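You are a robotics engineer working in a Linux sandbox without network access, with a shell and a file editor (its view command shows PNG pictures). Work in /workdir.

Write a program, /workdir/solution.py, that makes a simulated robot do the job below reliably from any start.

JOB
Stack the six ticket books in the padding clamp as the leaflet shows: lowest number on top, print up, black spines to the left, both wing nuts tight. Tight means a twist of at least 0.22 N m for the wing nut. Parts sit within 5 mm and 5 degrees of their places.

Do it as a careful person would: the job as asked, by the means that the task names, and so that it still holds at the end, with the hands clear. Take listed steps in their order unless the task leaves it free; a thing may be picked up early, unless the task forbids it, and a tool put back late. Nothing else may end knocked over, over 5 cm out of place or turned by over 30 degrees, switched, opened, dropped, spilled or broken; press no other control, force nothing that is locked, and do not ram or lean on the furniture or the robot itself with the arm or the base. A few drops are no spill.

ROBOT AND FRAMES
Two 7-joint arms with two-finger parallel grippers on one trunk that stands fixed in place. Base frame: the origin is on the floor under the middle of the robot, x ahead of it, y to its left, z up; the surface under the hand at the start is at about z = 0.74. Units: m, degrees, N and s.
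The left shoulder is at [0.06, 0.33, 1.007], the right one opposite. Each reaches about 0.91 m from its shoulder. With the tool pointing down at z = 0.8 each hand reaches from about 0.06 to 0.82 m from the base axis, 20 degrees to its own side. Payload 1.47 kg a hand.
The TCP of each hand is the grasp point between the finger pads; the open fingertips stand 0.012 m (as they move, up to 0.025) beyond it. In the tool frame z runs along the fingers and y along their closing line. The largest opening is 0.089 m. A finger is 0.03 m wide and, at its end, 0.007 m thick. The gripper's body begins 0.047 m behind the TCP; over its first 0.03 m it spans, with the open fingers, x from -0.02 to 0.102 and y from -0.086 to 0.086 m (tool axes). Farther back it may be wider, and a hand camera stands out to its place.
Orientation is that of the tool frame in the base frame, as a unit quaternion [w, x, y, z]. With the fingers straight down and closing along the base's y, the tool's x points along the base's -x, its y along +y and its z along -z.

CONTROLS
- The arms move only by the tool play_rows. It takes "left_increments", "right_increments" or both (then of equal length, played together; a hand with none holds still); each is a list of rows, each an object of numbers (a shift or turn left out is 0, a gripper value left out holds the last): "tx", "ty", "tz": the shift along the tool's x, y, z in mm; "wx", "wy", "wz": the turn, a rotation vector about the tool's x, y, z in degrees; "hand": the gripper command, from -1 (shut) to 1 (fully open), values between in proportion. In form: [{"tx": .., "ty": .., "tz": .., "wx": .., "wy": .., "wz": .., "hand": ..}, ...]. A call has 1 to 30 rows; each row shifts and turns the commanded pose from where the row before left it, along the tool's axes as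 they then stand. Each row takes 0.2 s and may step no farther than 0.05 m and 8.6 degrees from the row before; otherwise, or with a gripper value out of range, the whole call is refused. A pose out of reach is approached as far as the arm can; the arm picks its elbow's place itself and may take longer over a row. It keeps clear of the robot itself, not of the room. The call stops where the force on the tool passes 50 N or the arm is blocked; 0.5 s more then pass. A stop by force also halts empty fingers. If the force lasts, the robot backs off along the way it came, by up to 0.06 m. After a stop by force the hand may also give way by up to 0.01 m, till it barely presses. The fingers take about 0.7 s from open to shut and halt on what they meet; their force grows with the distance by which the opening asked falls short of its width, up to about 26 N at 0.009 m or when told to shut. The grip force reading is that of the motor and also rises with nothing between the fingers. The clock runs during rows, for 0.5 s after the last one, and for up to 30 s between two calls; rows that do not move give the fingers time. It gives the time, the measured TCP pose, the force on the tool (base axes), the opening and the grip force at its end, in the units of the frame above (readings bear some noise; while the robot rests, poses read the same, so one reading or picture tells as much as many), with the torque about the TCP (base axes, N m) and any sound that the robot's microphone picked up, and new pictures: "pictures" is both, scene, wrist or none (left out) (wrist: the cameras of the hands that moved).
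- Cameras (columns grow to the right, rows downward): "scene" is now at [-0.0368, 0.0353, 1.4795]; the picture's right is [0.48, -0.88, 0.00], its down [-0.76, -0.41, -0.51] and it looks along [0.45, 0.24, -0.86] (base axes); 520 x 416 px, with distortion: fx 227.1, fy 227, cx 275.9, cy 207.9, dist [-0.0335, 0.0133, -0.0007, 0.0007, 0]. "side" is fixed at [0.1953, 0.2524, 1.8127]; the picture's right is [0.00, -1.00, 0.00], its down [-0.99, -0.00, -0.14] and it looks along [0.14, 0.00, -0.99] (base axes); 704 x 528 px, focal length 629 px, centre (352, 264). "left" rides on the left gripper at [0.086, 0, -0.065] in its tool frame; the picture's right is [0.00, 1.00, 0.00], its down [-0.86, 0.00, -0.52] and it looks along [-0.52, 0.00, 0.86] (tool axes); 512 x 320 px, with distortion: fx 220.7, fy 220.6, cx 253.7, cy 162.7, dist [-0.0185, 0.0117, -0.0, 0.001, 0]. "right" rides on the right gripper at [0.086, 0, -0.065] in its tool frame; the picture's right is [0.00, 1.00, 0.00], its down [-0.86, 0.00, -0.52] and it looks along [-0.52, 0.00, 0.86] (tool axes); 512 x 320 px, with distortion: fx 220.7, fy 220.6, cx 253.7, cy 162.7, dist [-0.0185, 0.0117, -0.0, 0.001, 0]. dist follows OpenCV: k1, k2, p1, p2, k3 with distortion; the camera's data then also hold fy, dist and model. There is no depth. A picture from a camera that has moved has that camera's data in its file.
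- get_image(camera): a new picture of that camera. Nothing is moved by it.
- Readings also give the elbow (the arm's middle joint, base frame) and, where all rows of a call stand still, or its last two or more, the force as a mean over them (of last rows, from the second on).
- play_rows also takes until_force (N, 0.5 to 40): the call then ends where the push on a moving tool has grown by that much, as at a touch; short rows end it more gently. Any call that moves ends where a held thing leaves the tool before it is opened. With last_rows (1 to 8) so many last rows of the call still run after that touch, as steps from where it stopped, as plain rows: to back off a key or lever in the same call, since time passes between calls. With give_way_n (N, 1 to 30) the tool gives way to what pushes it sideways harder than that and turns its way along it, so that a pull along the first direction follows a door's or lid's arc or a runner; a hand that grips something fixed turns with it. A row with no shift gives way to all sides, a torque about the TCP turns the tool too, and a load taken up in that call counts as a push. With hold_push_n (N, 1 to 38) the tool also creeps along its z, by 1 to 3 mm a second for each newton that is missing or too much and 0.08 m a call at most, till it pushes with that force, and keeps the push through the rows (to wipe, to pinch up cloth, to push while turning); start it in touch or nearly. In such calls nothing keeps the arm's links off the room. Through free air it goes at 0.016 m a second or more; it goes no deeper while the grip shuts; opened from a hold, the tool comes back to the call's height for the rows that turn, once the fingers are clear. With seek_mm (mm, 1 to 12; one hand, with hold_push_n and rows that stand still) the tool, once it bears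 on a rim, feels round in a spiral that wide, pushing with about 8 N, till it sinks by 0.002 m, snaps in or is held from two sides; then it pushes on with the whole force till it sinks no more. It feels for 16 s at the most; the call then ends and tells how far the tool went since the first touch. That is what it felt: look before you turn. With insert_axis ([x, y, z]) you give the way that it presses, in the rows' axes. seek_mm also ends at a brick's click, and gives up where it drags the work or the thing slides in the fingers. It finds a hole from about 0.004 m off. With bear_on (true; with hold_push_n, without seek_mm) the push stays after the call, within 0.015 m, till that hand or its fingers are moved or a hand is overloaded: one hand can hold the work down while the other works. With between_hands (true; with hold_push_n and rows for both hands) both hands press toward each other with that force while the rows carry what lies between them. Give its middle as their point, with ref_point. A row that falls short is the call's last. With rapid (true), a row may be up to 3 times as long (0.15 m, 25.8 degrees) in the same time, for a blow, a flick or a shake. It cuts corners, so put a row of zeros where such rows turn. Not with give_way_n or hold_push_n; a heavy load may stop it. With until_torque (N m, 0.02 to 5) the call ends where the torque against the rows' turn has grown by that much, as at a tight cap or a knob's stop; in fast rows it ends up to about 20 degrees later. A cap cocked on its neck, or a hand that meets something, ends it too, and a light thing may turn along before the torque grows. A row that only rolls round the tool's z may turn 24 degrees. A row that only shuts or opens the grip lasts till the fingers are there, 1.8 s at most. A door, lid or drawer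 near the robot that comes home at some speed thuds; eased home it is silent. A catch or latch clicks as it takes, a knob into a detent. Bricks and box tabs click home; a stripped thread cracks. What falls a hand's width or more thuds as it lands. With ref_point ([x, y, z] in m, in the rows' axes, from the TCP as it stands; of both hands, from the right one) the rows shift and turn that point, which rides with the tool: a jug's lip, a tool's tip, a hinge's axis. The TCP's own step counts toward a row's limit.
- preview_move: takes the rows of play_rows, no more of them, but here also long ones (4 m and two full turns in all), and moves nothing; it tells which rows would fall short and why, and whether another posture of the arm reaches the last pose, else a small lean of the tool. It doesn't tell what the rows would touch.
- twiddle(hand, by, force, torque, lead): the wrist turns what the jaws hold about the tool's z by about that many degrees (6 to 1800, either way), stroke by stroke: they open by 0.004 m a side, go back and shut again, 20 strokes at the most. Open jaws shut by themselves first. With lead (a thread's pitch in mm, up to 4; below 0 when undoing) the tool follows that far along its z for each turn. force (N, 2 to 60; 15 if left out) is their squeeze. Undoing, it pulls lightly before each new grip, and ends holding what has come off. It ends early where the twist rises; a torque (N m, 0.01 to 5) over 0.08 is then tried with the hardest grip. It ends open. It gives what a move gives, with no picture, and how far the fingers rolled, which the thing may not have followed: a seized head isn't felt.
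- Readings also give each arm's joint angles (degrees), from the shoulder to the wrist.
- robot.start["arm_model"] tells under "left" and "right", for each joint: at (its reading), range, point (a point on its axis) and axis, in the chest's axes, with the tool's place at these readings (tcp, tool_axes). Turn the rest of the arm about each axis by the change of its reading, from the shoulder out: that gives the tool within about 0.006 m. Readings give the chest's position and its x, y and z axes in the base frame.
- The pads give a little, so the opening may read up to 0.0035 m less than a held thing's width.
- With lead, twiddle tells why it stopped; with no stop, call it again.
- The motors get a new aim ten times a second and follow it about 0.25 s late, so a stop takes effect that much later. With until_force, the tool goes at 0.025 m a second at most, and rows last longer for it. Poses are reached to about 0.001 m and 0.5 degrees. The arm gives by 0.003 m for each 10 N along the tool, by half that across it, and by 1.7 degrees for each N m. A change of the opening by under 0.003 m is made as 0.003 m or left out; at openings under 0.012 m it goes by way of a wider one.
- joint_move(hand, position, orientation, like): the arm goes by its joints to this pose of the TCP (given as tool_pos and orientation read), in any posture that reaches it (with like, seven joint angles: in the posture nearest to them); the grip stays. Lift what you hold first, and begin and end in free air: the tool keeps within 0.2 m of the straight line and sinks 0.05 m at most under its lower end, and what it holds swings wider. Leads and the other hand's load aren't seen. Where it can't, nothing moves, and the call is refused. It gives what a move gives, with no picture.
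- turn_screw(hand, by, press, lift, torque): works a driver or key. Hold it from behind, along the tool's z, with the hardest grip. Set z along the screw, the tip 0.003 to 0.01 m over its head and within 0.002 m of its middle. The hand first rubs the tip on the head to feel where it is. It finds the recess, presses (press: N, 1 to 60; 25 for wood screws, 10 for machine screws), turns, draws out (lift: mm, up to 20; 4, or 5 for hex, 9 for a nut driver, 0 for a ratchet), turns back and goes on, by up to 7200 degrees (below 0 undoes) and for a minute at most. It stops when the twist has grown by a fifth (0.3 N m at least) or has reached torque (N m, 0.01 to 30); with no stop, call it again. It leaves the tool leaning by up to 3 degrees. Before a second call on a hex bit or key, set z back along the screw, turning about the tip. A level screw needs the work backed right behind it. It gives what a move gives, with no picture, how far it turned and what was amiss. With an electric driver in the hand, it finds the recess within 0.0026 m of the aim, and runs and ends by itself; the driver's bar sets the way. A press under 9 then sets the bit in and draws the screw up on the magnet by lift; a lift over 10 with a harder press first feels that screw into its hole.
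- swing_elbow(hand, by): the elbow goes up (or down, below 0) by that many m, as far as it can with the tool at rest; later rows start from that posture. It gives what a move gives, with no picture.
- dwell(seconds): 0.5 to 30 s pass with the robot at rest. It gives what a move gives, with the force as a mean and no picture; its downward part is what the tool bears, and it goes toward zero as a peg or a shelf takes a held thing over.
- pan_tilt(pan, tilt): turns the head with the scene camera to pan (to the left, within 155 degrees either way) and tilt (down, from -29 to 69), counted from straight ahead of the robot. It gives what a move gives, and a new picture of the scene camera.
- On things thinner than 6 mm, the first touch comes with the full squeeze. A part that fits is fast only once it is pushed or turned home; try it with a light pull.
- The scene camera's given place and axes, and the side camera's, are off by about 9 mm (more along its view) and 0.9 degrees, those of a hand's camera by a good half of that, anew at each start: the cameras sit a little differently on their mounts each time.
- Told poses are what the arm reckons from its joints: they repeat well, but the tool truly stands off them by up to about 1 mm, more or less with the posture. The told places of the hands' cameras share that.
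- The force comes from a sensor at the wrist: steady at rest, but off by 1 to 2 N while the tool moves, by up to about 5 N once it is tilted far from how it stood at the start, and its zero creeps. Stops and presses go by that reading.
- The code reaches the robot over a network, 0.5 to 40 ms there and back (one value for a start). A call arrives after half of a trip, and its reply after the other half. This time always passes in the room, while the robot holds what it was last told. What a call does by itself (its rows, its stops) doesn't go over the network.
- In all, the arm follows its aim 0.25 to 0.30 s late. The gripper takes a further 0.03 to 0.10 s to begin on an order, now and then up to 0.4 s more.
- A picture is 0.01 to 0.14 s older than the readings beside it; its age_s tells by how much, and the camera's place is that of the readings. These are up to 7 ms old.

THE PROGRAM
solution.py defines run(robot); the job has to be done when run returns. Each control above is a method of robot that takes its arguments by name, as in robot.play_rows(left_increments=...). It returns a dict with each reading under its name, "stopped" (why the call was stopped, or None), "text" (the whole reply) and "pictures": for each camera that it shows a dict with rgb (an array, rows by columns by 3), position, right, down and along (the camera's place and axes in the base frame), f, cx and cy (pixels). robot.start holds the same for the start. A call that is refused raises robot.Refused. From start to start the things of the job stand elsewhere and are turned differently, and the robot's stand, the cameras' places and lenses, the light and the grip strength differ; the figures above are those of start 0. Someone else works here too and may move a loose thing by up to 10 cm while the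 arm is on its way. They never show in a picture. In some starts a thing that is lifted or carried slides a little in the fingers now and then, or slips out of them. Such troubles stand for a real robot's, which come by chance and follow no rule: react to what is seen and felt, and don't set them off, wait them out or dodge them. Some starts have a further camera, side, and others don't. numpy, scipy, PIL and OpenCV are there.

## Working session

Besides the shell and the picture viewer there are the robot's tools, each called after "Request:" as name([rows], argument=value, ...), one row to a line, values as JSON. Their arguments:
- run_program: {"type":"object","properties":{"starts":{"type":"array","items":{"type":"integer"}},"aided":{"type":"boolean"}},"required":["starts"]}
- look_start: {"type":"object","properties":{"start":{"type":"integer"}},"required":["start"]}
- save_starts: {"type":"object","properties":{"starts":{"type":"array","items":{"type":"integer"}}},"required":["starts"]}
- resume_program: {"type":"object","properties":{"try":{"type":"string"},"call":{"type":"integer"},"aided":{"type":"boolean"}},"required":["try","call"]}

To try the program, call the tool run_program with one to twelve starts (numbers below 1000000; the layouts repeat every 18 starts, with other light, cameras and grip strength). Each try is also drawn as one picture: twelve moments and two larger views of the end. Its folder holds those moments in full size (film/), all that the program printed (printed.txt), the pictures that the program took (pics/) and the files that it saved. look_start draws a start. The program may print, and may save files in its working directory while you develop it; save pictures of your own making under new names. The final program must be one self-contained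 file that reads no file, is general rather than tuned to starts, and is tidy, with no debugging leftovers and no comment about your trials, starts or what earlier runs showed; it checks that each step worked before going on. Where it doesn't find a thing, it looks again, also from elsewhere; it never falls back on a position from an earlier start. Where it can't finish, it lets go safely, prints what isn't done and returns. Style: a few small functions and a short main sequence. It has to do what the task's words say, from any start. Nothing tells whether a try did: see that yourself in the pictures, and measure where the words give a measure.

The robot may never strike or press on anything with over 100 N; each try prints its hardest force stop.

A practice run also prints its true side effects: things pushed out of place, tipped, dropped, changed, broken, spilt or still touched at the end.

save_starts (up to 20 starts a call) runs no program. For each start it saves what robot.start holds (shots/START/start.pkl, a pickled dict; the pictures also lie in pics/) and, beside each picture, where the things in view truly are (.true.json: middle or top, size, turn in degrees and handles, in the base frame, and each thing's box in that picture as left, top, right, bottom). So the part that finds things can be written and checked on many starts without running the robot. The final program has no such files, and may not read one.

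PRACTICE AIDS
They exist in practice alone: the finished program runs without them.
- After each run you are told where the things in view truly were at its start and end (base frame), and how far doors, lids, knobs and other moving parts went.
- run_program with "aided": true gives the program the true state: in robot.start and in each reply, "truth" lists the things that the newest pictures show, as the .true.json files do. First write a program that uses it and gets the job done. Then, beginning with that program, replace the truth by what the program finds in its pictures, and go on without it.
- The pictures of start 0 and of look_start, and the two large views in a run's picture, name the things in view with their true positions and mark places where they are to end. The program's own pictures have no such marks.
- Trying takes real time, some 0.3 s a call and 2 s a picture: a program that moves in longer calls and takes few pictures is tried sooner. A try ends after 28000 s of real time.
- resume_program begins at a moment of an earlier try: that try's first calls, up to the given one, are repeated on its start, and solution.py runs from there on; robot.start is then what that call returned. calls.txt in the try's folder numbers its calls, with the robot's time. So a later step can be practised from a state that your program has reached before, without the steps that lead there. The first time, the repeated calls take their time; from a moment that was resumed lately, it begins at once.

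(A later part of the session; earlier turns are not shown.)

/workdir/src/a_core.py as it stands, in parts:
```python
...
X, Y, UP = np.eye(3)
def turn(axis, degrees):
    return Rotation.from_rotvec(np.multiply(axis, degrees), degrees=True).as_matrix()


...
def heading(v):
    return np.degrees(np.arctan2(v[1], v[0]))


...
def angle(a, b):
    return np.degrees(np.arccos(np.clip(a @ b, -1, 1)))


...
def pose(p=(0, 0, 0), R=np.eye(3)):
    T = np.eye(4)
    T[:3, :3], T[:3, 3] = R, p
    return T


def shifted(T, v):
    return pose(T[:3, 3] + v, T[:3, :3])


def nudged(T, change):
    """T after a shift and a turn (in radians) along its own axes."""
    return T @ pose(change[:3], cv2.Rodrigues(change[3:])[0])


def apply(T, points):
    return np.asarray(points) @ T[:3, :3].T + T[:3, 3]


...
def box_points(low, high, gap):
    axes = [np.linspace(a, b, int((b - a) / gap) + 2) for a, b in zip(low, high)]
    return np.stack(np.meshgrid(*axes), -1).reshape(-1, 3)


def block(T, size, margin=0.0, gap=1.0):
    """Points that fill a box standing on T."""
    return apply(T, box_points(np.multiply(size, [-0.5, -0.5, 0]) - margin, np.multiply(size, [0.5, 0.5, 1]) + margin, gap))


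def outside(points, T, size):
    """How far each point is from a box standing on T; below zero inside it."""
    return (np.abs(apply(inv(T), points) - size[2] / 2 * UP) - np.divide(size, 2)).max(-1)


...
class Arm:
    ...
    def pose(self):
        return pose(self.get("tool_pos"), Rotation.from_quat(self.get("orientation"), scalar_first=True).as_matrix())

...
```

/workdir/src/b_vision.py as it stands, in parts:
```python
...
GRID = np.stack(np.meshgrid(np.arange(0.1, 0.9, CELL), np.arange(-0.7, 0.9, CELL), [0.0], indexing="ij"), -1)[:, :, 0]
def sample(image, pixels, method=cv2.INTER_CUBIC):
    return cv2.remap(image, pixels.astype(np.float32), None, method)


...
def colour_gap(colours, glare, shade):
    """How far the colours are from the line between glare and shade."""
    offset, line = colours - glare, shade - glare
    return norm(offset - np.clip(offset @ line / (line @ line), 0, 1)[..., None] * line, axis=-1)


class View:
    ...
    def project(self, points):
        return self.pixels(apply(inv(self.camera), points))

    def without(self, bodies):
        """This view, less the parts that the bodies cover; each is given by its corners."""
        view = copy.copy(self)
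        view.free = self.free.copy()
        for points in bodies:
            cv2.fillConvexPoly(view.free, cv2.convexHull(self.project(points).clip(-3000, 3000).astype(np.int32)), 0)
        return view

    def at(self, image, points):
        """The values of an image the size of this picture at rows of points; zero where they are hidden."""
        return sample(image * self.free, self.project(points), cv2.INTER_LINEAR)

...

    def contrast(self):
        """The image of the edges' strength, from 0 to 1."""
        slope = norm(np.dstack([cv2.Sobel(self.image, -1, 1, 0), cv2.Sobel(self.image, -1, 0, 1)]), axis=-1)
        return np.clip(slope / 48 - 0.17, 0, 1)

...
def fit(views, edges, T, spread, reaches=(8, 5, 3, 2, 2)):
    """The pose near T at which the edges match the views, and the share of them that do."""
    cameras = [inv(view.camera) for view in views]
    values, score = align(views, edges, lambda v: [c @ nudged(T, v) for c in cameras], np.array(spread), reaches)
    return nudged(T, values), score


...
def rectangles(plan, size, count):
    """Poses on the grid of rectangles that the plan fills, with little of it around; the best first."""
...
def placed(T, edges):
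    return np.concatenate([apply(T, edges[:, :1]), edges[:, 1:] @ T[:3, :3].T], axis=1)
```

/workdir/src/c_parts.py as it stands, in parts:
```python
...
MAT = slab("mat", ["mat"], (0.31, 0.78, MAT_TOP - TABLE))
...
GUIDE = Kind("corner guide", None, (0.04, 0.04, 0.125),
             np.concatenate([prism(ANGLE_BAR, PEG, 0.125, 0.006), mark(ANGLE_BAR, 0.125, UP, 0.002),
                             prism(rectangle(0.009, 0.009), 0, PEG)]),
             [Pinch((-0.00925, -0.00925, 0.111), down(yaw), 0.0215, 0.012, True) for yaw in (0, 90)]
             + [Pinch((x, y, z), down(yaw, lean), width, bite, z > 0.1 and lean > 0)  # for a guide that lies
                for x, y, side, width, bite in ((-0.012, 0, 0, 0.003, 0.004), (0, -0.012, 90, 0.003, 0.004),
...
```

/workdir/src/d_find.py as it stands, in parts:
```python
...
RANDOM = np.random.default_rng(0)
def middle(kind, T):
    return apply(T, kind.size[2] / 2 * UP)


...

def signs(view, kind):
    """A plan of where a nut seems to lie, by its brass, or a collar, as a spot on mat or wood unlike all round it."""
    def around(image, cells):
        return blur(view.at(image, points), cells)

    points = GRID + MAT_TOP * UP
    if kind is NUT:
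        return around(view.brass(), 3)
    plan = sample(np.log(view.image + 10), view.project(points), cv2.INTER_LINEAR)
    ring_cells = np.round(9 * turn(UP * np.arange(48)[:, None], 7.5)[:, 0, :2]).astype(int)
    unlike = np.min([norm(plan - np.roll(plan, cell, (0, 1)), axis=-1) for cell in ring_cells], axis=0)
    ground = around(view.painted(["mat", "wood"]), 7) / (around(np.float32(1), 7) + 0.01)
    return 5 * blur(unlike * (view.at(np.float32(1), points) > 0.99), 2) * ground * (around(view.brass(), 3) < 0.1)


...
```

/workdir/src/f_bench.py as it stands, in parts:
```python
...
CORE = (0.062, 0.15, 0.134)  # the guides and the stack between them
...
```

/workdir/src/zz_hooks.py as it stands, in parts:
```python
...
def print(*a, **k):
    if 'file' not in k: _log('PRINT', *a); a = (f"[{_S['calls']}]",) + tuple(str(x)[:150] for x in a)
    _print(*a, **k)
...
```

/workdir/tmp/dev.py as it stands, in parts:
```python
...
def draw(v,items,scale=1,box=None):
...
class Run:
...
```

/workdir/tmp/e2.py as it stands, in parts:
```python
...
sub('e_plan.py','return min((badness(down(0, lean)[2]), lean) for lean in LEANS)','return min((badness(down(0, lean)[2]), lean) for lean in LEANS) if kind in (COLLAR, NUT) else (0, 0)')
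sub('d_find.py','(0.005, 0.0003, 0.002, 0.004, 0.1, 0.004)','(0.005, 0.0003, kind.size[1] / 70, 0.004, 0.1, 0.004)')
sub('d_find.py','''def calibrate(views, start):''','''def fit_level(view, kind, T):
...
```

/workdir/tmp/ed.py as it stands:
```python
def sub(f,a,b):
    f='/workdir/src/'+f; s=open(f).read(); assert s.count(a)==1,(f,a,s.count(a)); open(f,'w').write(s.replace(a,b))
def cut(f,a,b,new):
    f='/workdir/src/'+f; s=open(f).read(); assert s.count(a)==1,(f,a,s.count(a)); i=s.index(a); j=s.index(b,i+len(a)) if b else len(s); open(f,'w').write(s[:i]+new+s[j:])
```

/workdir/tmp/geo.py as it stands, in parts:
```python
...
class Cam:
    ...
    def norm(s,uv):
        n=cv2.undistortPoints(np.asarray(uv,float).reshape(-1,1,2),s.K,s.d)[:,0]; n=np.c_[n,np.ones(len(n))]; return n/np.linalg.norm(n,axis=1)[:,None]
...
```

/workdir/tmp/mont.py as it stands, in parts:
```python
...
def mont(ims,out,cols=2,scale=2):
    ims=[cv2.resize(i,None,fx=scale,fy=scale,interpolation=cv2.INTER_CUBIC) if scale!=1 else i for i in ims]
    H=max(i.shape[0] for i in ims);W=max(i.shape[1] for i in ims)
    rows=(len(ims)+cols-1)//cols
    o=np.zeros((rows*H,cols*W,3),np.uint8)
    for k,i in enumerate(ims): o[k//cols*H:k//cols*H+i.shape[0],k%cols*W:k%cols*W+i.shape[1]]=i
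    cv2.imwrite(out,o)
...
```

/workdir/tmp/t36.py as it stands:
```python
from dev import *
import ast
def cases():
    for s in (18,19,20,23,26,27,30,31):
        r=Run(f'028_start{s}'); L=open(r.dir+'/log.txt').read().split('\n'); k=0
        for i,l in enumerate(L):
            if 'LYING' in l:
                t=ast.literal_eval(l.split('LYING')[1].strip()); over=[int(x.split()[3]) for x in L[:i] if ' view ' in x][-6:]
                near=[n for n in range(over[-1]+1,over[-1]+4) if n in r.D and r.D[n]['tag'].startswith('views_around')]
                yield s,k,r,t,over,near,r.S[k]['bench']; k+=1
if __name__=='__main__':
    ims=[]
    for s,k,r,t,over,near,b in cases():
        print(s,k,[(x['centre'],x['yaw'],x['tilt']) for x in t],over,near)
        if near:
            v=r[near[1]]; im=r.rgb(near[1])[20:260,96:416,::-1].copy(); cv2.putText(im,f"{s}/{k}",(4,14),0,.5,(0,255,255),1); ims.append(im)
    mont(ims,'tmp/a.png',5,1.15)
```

View /workdir/tmp/a.png

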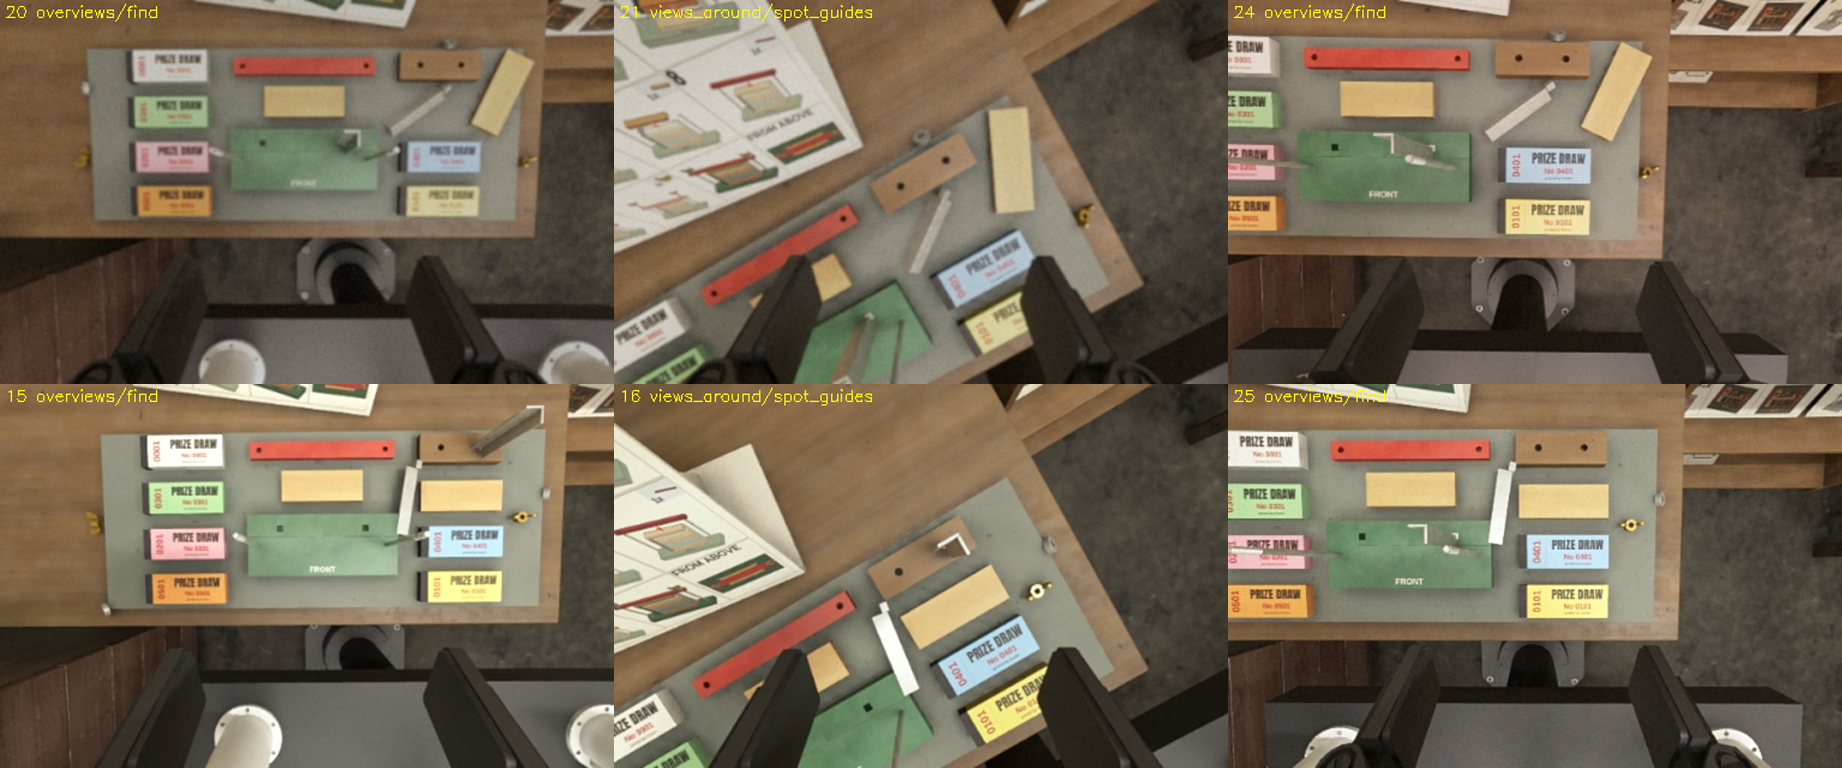

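```bash
cd /workdir && sed -i "s/                yield s,k,r,t,over,near,r.S\[k\]\['bench'\]; k+=1/                if len(near)==3: yield s,k,r,t,over,near,r.S[k]['bench']\n                k+=1/" tmp/t36.py && python tmp/t36.py | tail -6
```

```text
27 0 [([0.489, 0.0, 0.77], -81.0, 87)] [13, 14, 15, 16, 17, 18] [19, 20, 21]
27 1 [([0.489, 0.0, 0.77], -81.0, 87)] [25, 26, 27, 28, 29, 30] [31, 32, 33]
30 0 [([0.455, 0.127, 0.762], -104.0, 95)] [13, 14, 15, 16, 17, 18] [19, 20, 21]
30 1 [([0.455, 0.127, 0.762], -104.0, 95)] [25, 26, 27, 28, 29, 30] [31, 32, 33]
31 0 [([0.497, 0.044, 0.765], -100.0, 92)] [13, 14, 15, 16, 17, 18] [19, 20, 21]
31 1 [([0.5, 0.111, 0.765], -108.0, 92), ([0.497, 0.044, 0.765], -100.0, 92)] [25, 26, 27, 28, 29, 30] [31, 32, 33]
```

View /workdir/tmp/a.png

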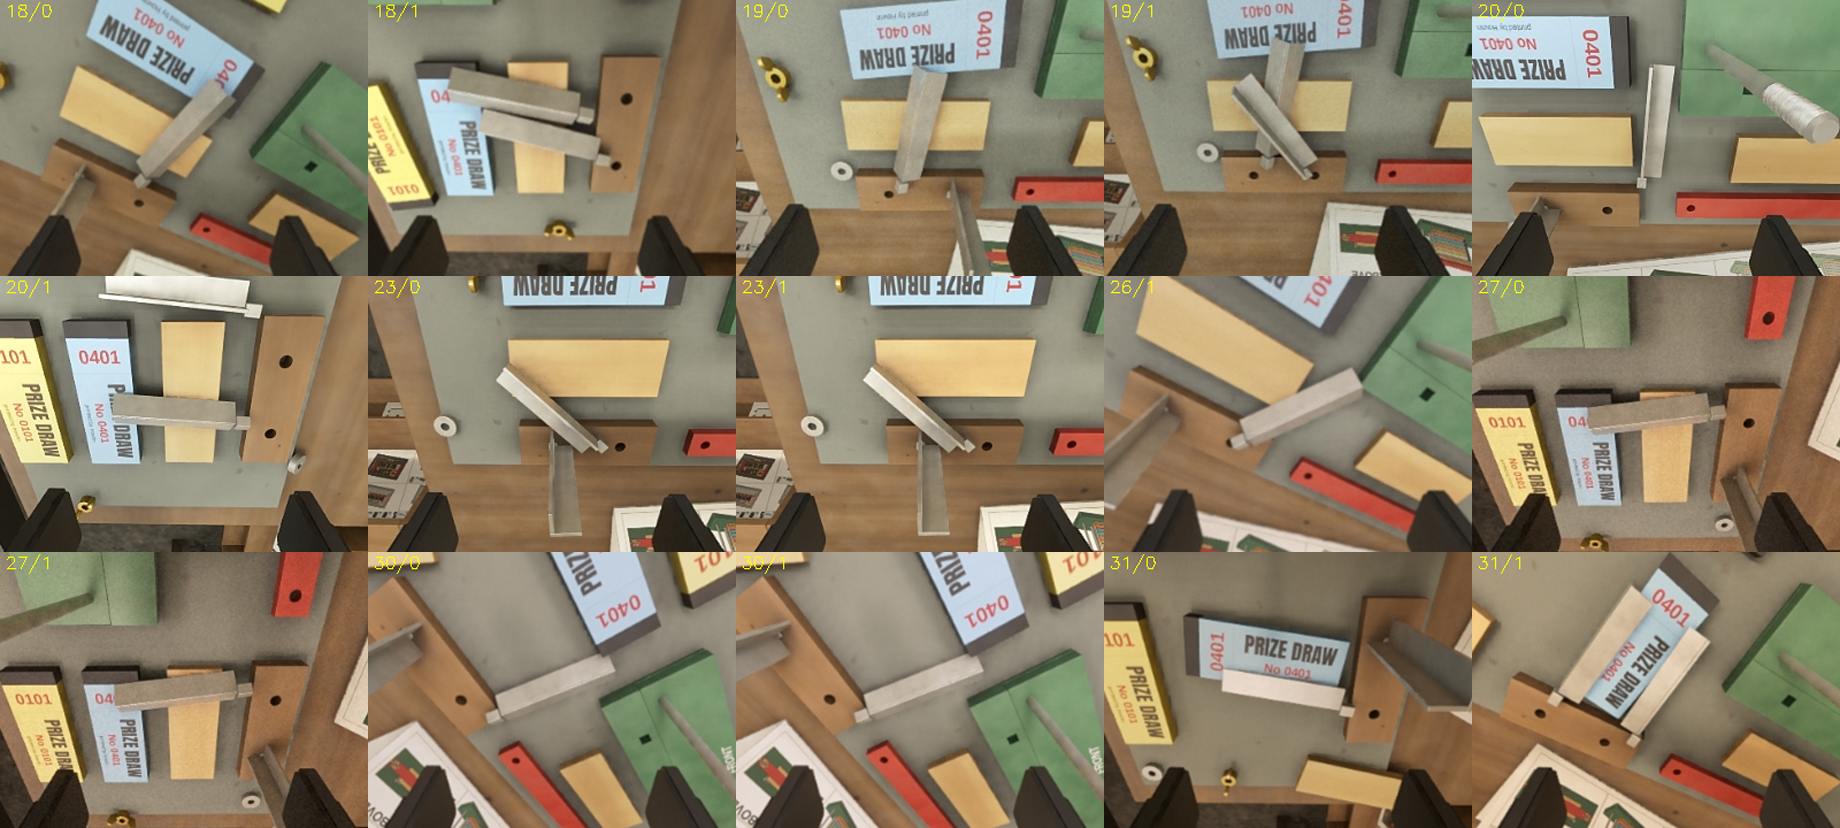

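```bash
cd /workdir && cat > tmp/t37.py <<'E'
from t36 import *
ims=[]
def allcases():
    for s,k,r,t,over,near,b in cases():
        if k==0 or s in (26,31): yield f'{s}/{k}',r,[x['centre'] for x in t],over,near,b
    r=Run('025_start10'); yield '10',r,[(.558,-.011,.757)],[20,24,22,26,28,30],[21,25,27],r.S[0]['bench']
    r=Run('023_start3'); yield '3',r,[(.495,.03,.77)],[15,25,21,23],[16,22,26],dict(r.S[0]['bench'])
if __name__=='__main__':
  for name,r,t,over,near,b in allcases():
    o=name
    for n in over[:1]+[over[2],over[4 if len(over)>4 else 1]]+near:
        v=r[n]; p=v.project(np.array(t[0])+[0,0,.003]); c=sample(v.colours,p[None,None])[0,0]; o+=f' ({c[0]:.2f} {c[1]:.2f} {c[2]:.2f})'
    print(o)
    v=r[over[0]]; pts=GRID[50:210,120:360]+0.77*UP
    col=sample(v.colours,v.project(pts),cv2.INTER_LINEAR); im=sample(v.image,v.project(pts),cv2.INTER_LINEAR)
    steel=np.exp(-(((col[...,0]-.04)/.05)**2+((col[...,1]+.02)/.06)**2))*np.clip((col[...,2]-.01)/.03,0,1)
    ims+= [im[::-1,::-1,::-1].clip(0,255).astype(np.uint8),np.dstack([steel[::-1,::-1]*255]*3).astype(np.uint8)]
  mont(ims,'tmp/a.png',6,1.3)
E
python tmp/t37.py
```

```text
18/0 (0.05 0.02 0.02) (0.04 -0.02 0.08) (0.05 0.02 0.03) (0.04 0.01 0.05) (0.05 -0.01 0.06) (0.03 -0.03 0.09)
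19/0 (0.02 -0.03 0.06) (0.04 -0.00 0.05) (-0.00 -0.06 0.07) (0.03 0.01 0.03) (0.03 0.00 0.04) (0.02 -0.05 0.09)
20/0 (0.01 -0.05 0.09) (0.02 -0.06 0.12) (-0.00 -0.07 0.15) (0.01 -0.05 0.09) (0.04 0.01 0.04) (0.02 -0.05 0.12)
23/0 (0.05 0.00 0.07) (0.00 -0.06 0.14) (0.00 0.00 0.00) (-0.00 -0.09 0.14) (0.02 -0.03 0.06) (-0.01 -0.10 0.15)
26/1 (0.04 0.01 0.06) (0.04 -0.03 0.10) (0.03 0.06 -0.07) (0.05 0.01 0.03) (0.03 -0.03 0.09) (0.04 -0.00 0.08)
27/0 (0.03 0.02 0.03) (0.04 -0.00 0.06) (0.03 0.01 0.01) (0.03 -0.02 0.05) (0.05 0.01 0.01) (0.04 0.01 0.04)
30/0 (0.03 -0.01 0.04) (0.01 -0.05 0.09) (0.04 0.01 0.02) (0.04 0.03 0.00) (0.02 -0.03 0.07) (0.02 -0.02 0.04)
31/0 (-0.00 -0.07 0.12) (0.00 -0.07 0.12) (-0.02 -0.12 0.16) (0.01 -0.05 0.10) (-0.02 -0.11 0.15) (0.00 -0.06 0.11)
31/1 (-0.00 -0.06 0.11) (-0.01 -0.08 0.13) (-0.01 -0.11 0.15) (-0.01 -0.11 0.15) (0.01 -0.05 0.11) (0.01 -0.05 0.09)
10 (0.02 -0.02 0.08) (0.03 -0.01 0.06) (0.02 0.04 -0.07) (0.04 0.01 -0.00) (0.03 -0.02 0.06) (0.04 0.03 -0.07)
3 (0.04 0.02 -0.17) (0.03 0.02 -0.16) (0.00 -0.02 -0.06) (0.01 -0.01 -0.08) (0.00 -0.01 -0.07) (-0.01 -0.03 -0.17)
```

View /workdir/tmp/a.png

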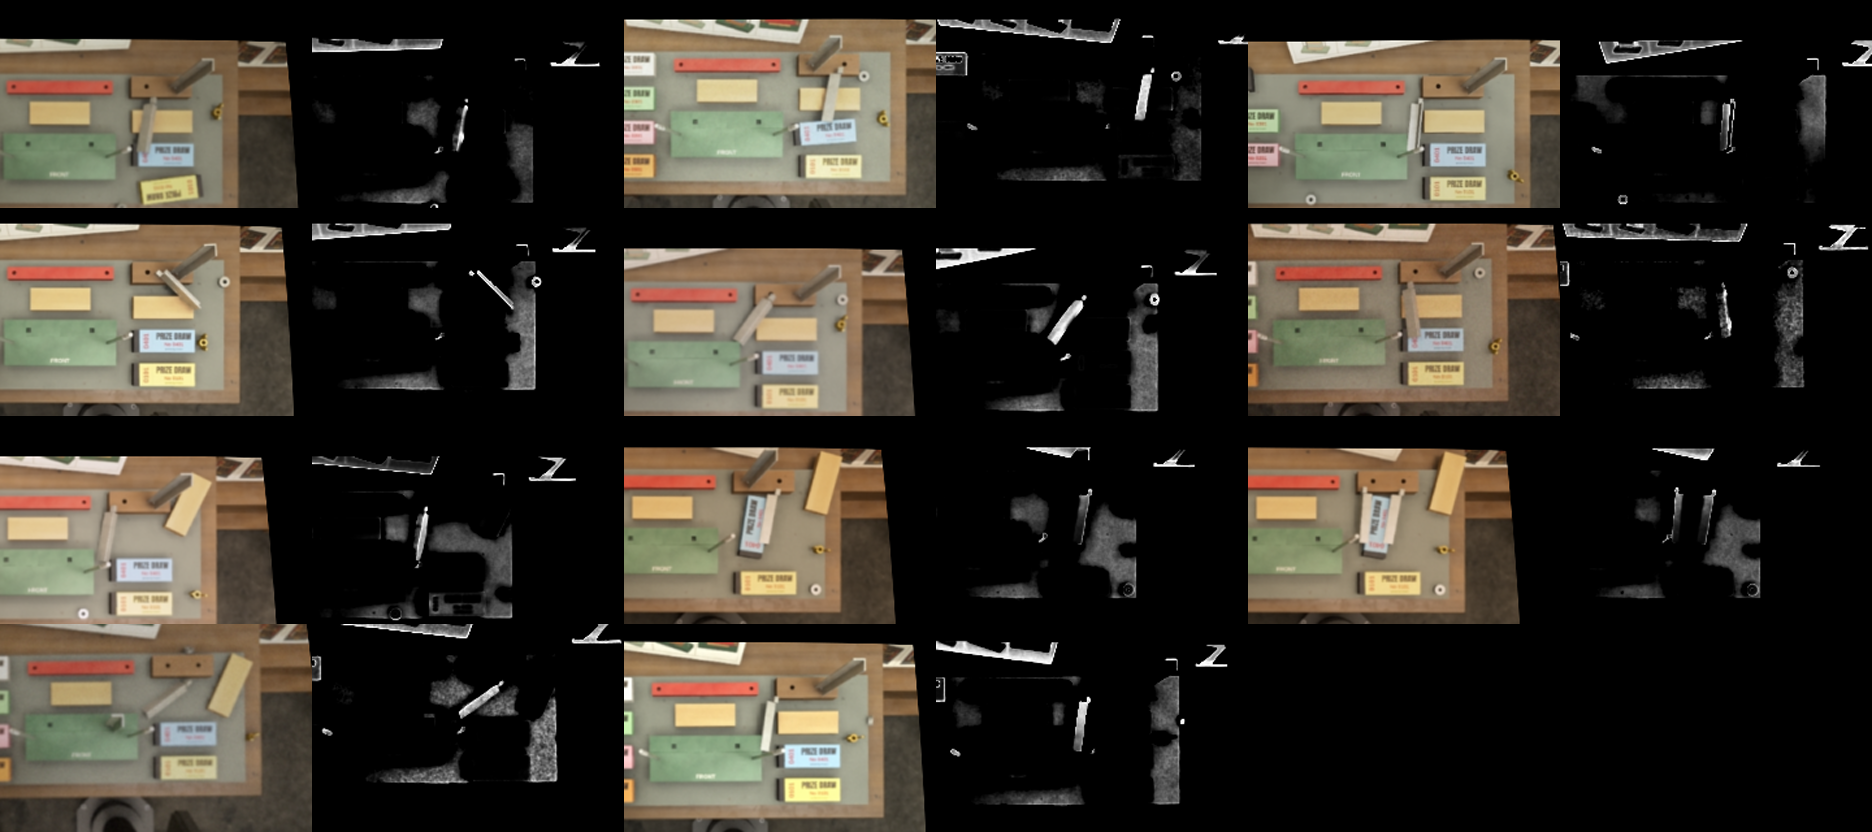

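```bash
cd /workdir && cat > tmp/e3.py <<'E'
from ed import *
sub('b_vision.py','''    def contrast(self):''','''    def steel(self):
        """The image of where there is bare steel."""
        gap = colour_gap(self.colours, *np.float32([(-0.01, -0.1, 0.15), (0.055, 0.025, 0.01)]))
        return (gap < np.minimum(self.gaps["mat"], 0.045)).astype(np.float32)

    def contrast(self):''')
sub('d_find.py','''def signs(view, kind):''','''def find_lying(views, rough):
    """The pose of a guide that lies along the y axis of rough, and how well it fits."""
    def tried(T, reaches):
        T, score = fit(views, edges, T, (0.005, 0.005, 0.008, 0.06, 0.06, 0.3), reaches)
        body = apply(T, box_points([-0.015, 0, -0.045], [0, 0, 0.058], 0.003))
        body = np.r_[body, apply(T, box_points([0, -0.015, -0.045], [0, 0, 0.058], 0.003))]
        return T, score * np.sqrt(np.mean([view.at(cue, body[None]) for view, cue in zip(views, cues)]))

    centre, cues = pose([-0.005, -0.005, GUIDE.size[2] / 2]), [view.steel() for view in views]
    edges = placed(inv(centre), GUIDE.edges)
''' + '''    starts = [shifted(rough, rise * UP) @ pose(R=turn(X, way) @ turn(UP, roll))
              for rise in (-0.008, 0.008) for way in (90, -90) for roll in range(0, 360, 30)]
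    T, _ = max((tried(start, (12, 8, 5, 3, 2, 2)) for start in starts), key=lambda found: found[1])
    starts = [T] + [nudged(T, change) for change in RANDOM.normal(0, [0.002, 0.002, 0.006, 0.02, 0.02, 0.3], (30, 6))]
    T, score = max((tried(start, (4, 3, 2, 2, 2)) for start in starts), key=lambda found: found[1])
    return T @ inv(centre), score


def signs(view, kind):''')
E
python tmp/e3.py; python - <<'E'
import re
s=open('/workdir/src/d_find.py').read()
s=s.replace("""        body = apply(T, box_points([-0.015, 0, -0.045], [0, 0, 0.058], 0.003))
        body = np.r_[body, apply(T, box_points([0, -0.015, -0.045], [0, 0, 0.058], 0.003))]
        return T, score * np.sqrt(np.mean([view.at(cue, body[None]) for view, cue in zip(views, cues)]))
""","""        return T, score * np.sqrt(np.mean([view.at(cue, apply(T, body)[None]) for view, cue in zip(views, cues)]))
""").replace("""    edges = placed(inv(centre), GUIDE.edges)
""","""    edges, body = placed(inv(centre), GUIDE.edges), box_points([-0.003, -0.003, -0.045], [0.003, 0.003, 0.058], 0.003)
""")
open('/workdir/src/d_find.py','w').write(s)
E
cat > tmp/t38.py <<'E'
from t37 import *
ims=[]
for name,r,t,over,near,b in allcases():
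    reg=outside(GRID,b['mat']@pose(-UP),np.add(MAT.size,2*UP))<0.02; o=name; first=None
    for n in over:
        v=r[n].without([block(b['clamp'],CORE)]); c=rectangles(v.at(v.steel(),GRID+0.77*UP)*reg,(0.021,0.12),4)
        d=[min(norm((T[:3,3]-x)[:2]) for x in t) for T in c]; hit=[i for i,x in enumerate(d) if x<.03]
        o+=f' {hit[0] if hit else "-"}/{len(c)}'
        if first is None and hit: first=min(c,key=lambda T:norm((T[:3,3]-t[0])[:2]))
    if name=='3': print(o); continue
    views=[r[n] for n in near]; t0=time.time()
    T,score=find_lying(views,shifted(first,.77*UP)); up=T[2,:3]
    print(o,(apply(T,[-.00775,-.00775,.0625])-t[0])*1e3,f'roll {heading(up):.0f} tilt {angle(T[:3,2],UP):.0f} score {score:.2f} {time.time()-t0:.1f}s')
    for v in views[1:]: ims.append(draw(v,[(GUIDE.edges,T)],2,(middle(GUIDE,T),150)))
mont(ims,'tmp/a.png',6,1)
E
python tmp/t38.py
```

```text
18/0 0/4 0/4 0/4 0/2 0/4 0/4 [ 0.49  0.01 -1.06] roll 44 tilt 87 score 0.75 1.1s
19/0 0/4 0/4 0/4 0/3 1/3 0/4 [ 1.28 -0.52 -0.19] roll 61 tilt 88 score 0.77 1.1s
20/0 0/4 2/4 0/2 0/3 0/4 0/4 [-0.58 -0.05 -0.46] roll -180 tilt 92 score 0.74 1.1s
23/0 1/4 -/4 0/4 0/2 -/3 1/4 [ -8.12 -10.51  -0.62] roll -179 tilt 85 score 0.62 1.2s
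26/1 0/4 0/4 0/4 0/3 -/0 0/4 [ 0.29 -1.01  0.06] roll 48 tilt 96 score 0.79 1.1s
27/0 0/4 0/4 0/4 -/0 0/3 0/4 [ 0.33 -0.48  0.43] roll 45 tilt 87 score 0.77 1.0s
30/0 0/4 0/4 0/4 0/3 0/4 0/4 [ 1.54 -0.11 -5.16] roll -135 tilt 95 score 0.49 1.1s
31/0 0/4 -/3 0/4 -/0 1/3 0/4 [-1.16  0.52 -0.04] roll 86 tilt 92 score 0.64 1.0s
31/1 0/4 2/4 0/4 0/3 0/4 0/4 [-0.82  0.58  0.89] roll 18 tilt 92 score 0.74 1.1s
10 0/4 0/4 0/4 -/0 -/0 0/4 [ 0.07 -0.69  2.7 ] roll 45 tilt 92 score 0.44 1.0s
3 0/4 0/4 0/4 -/4
```

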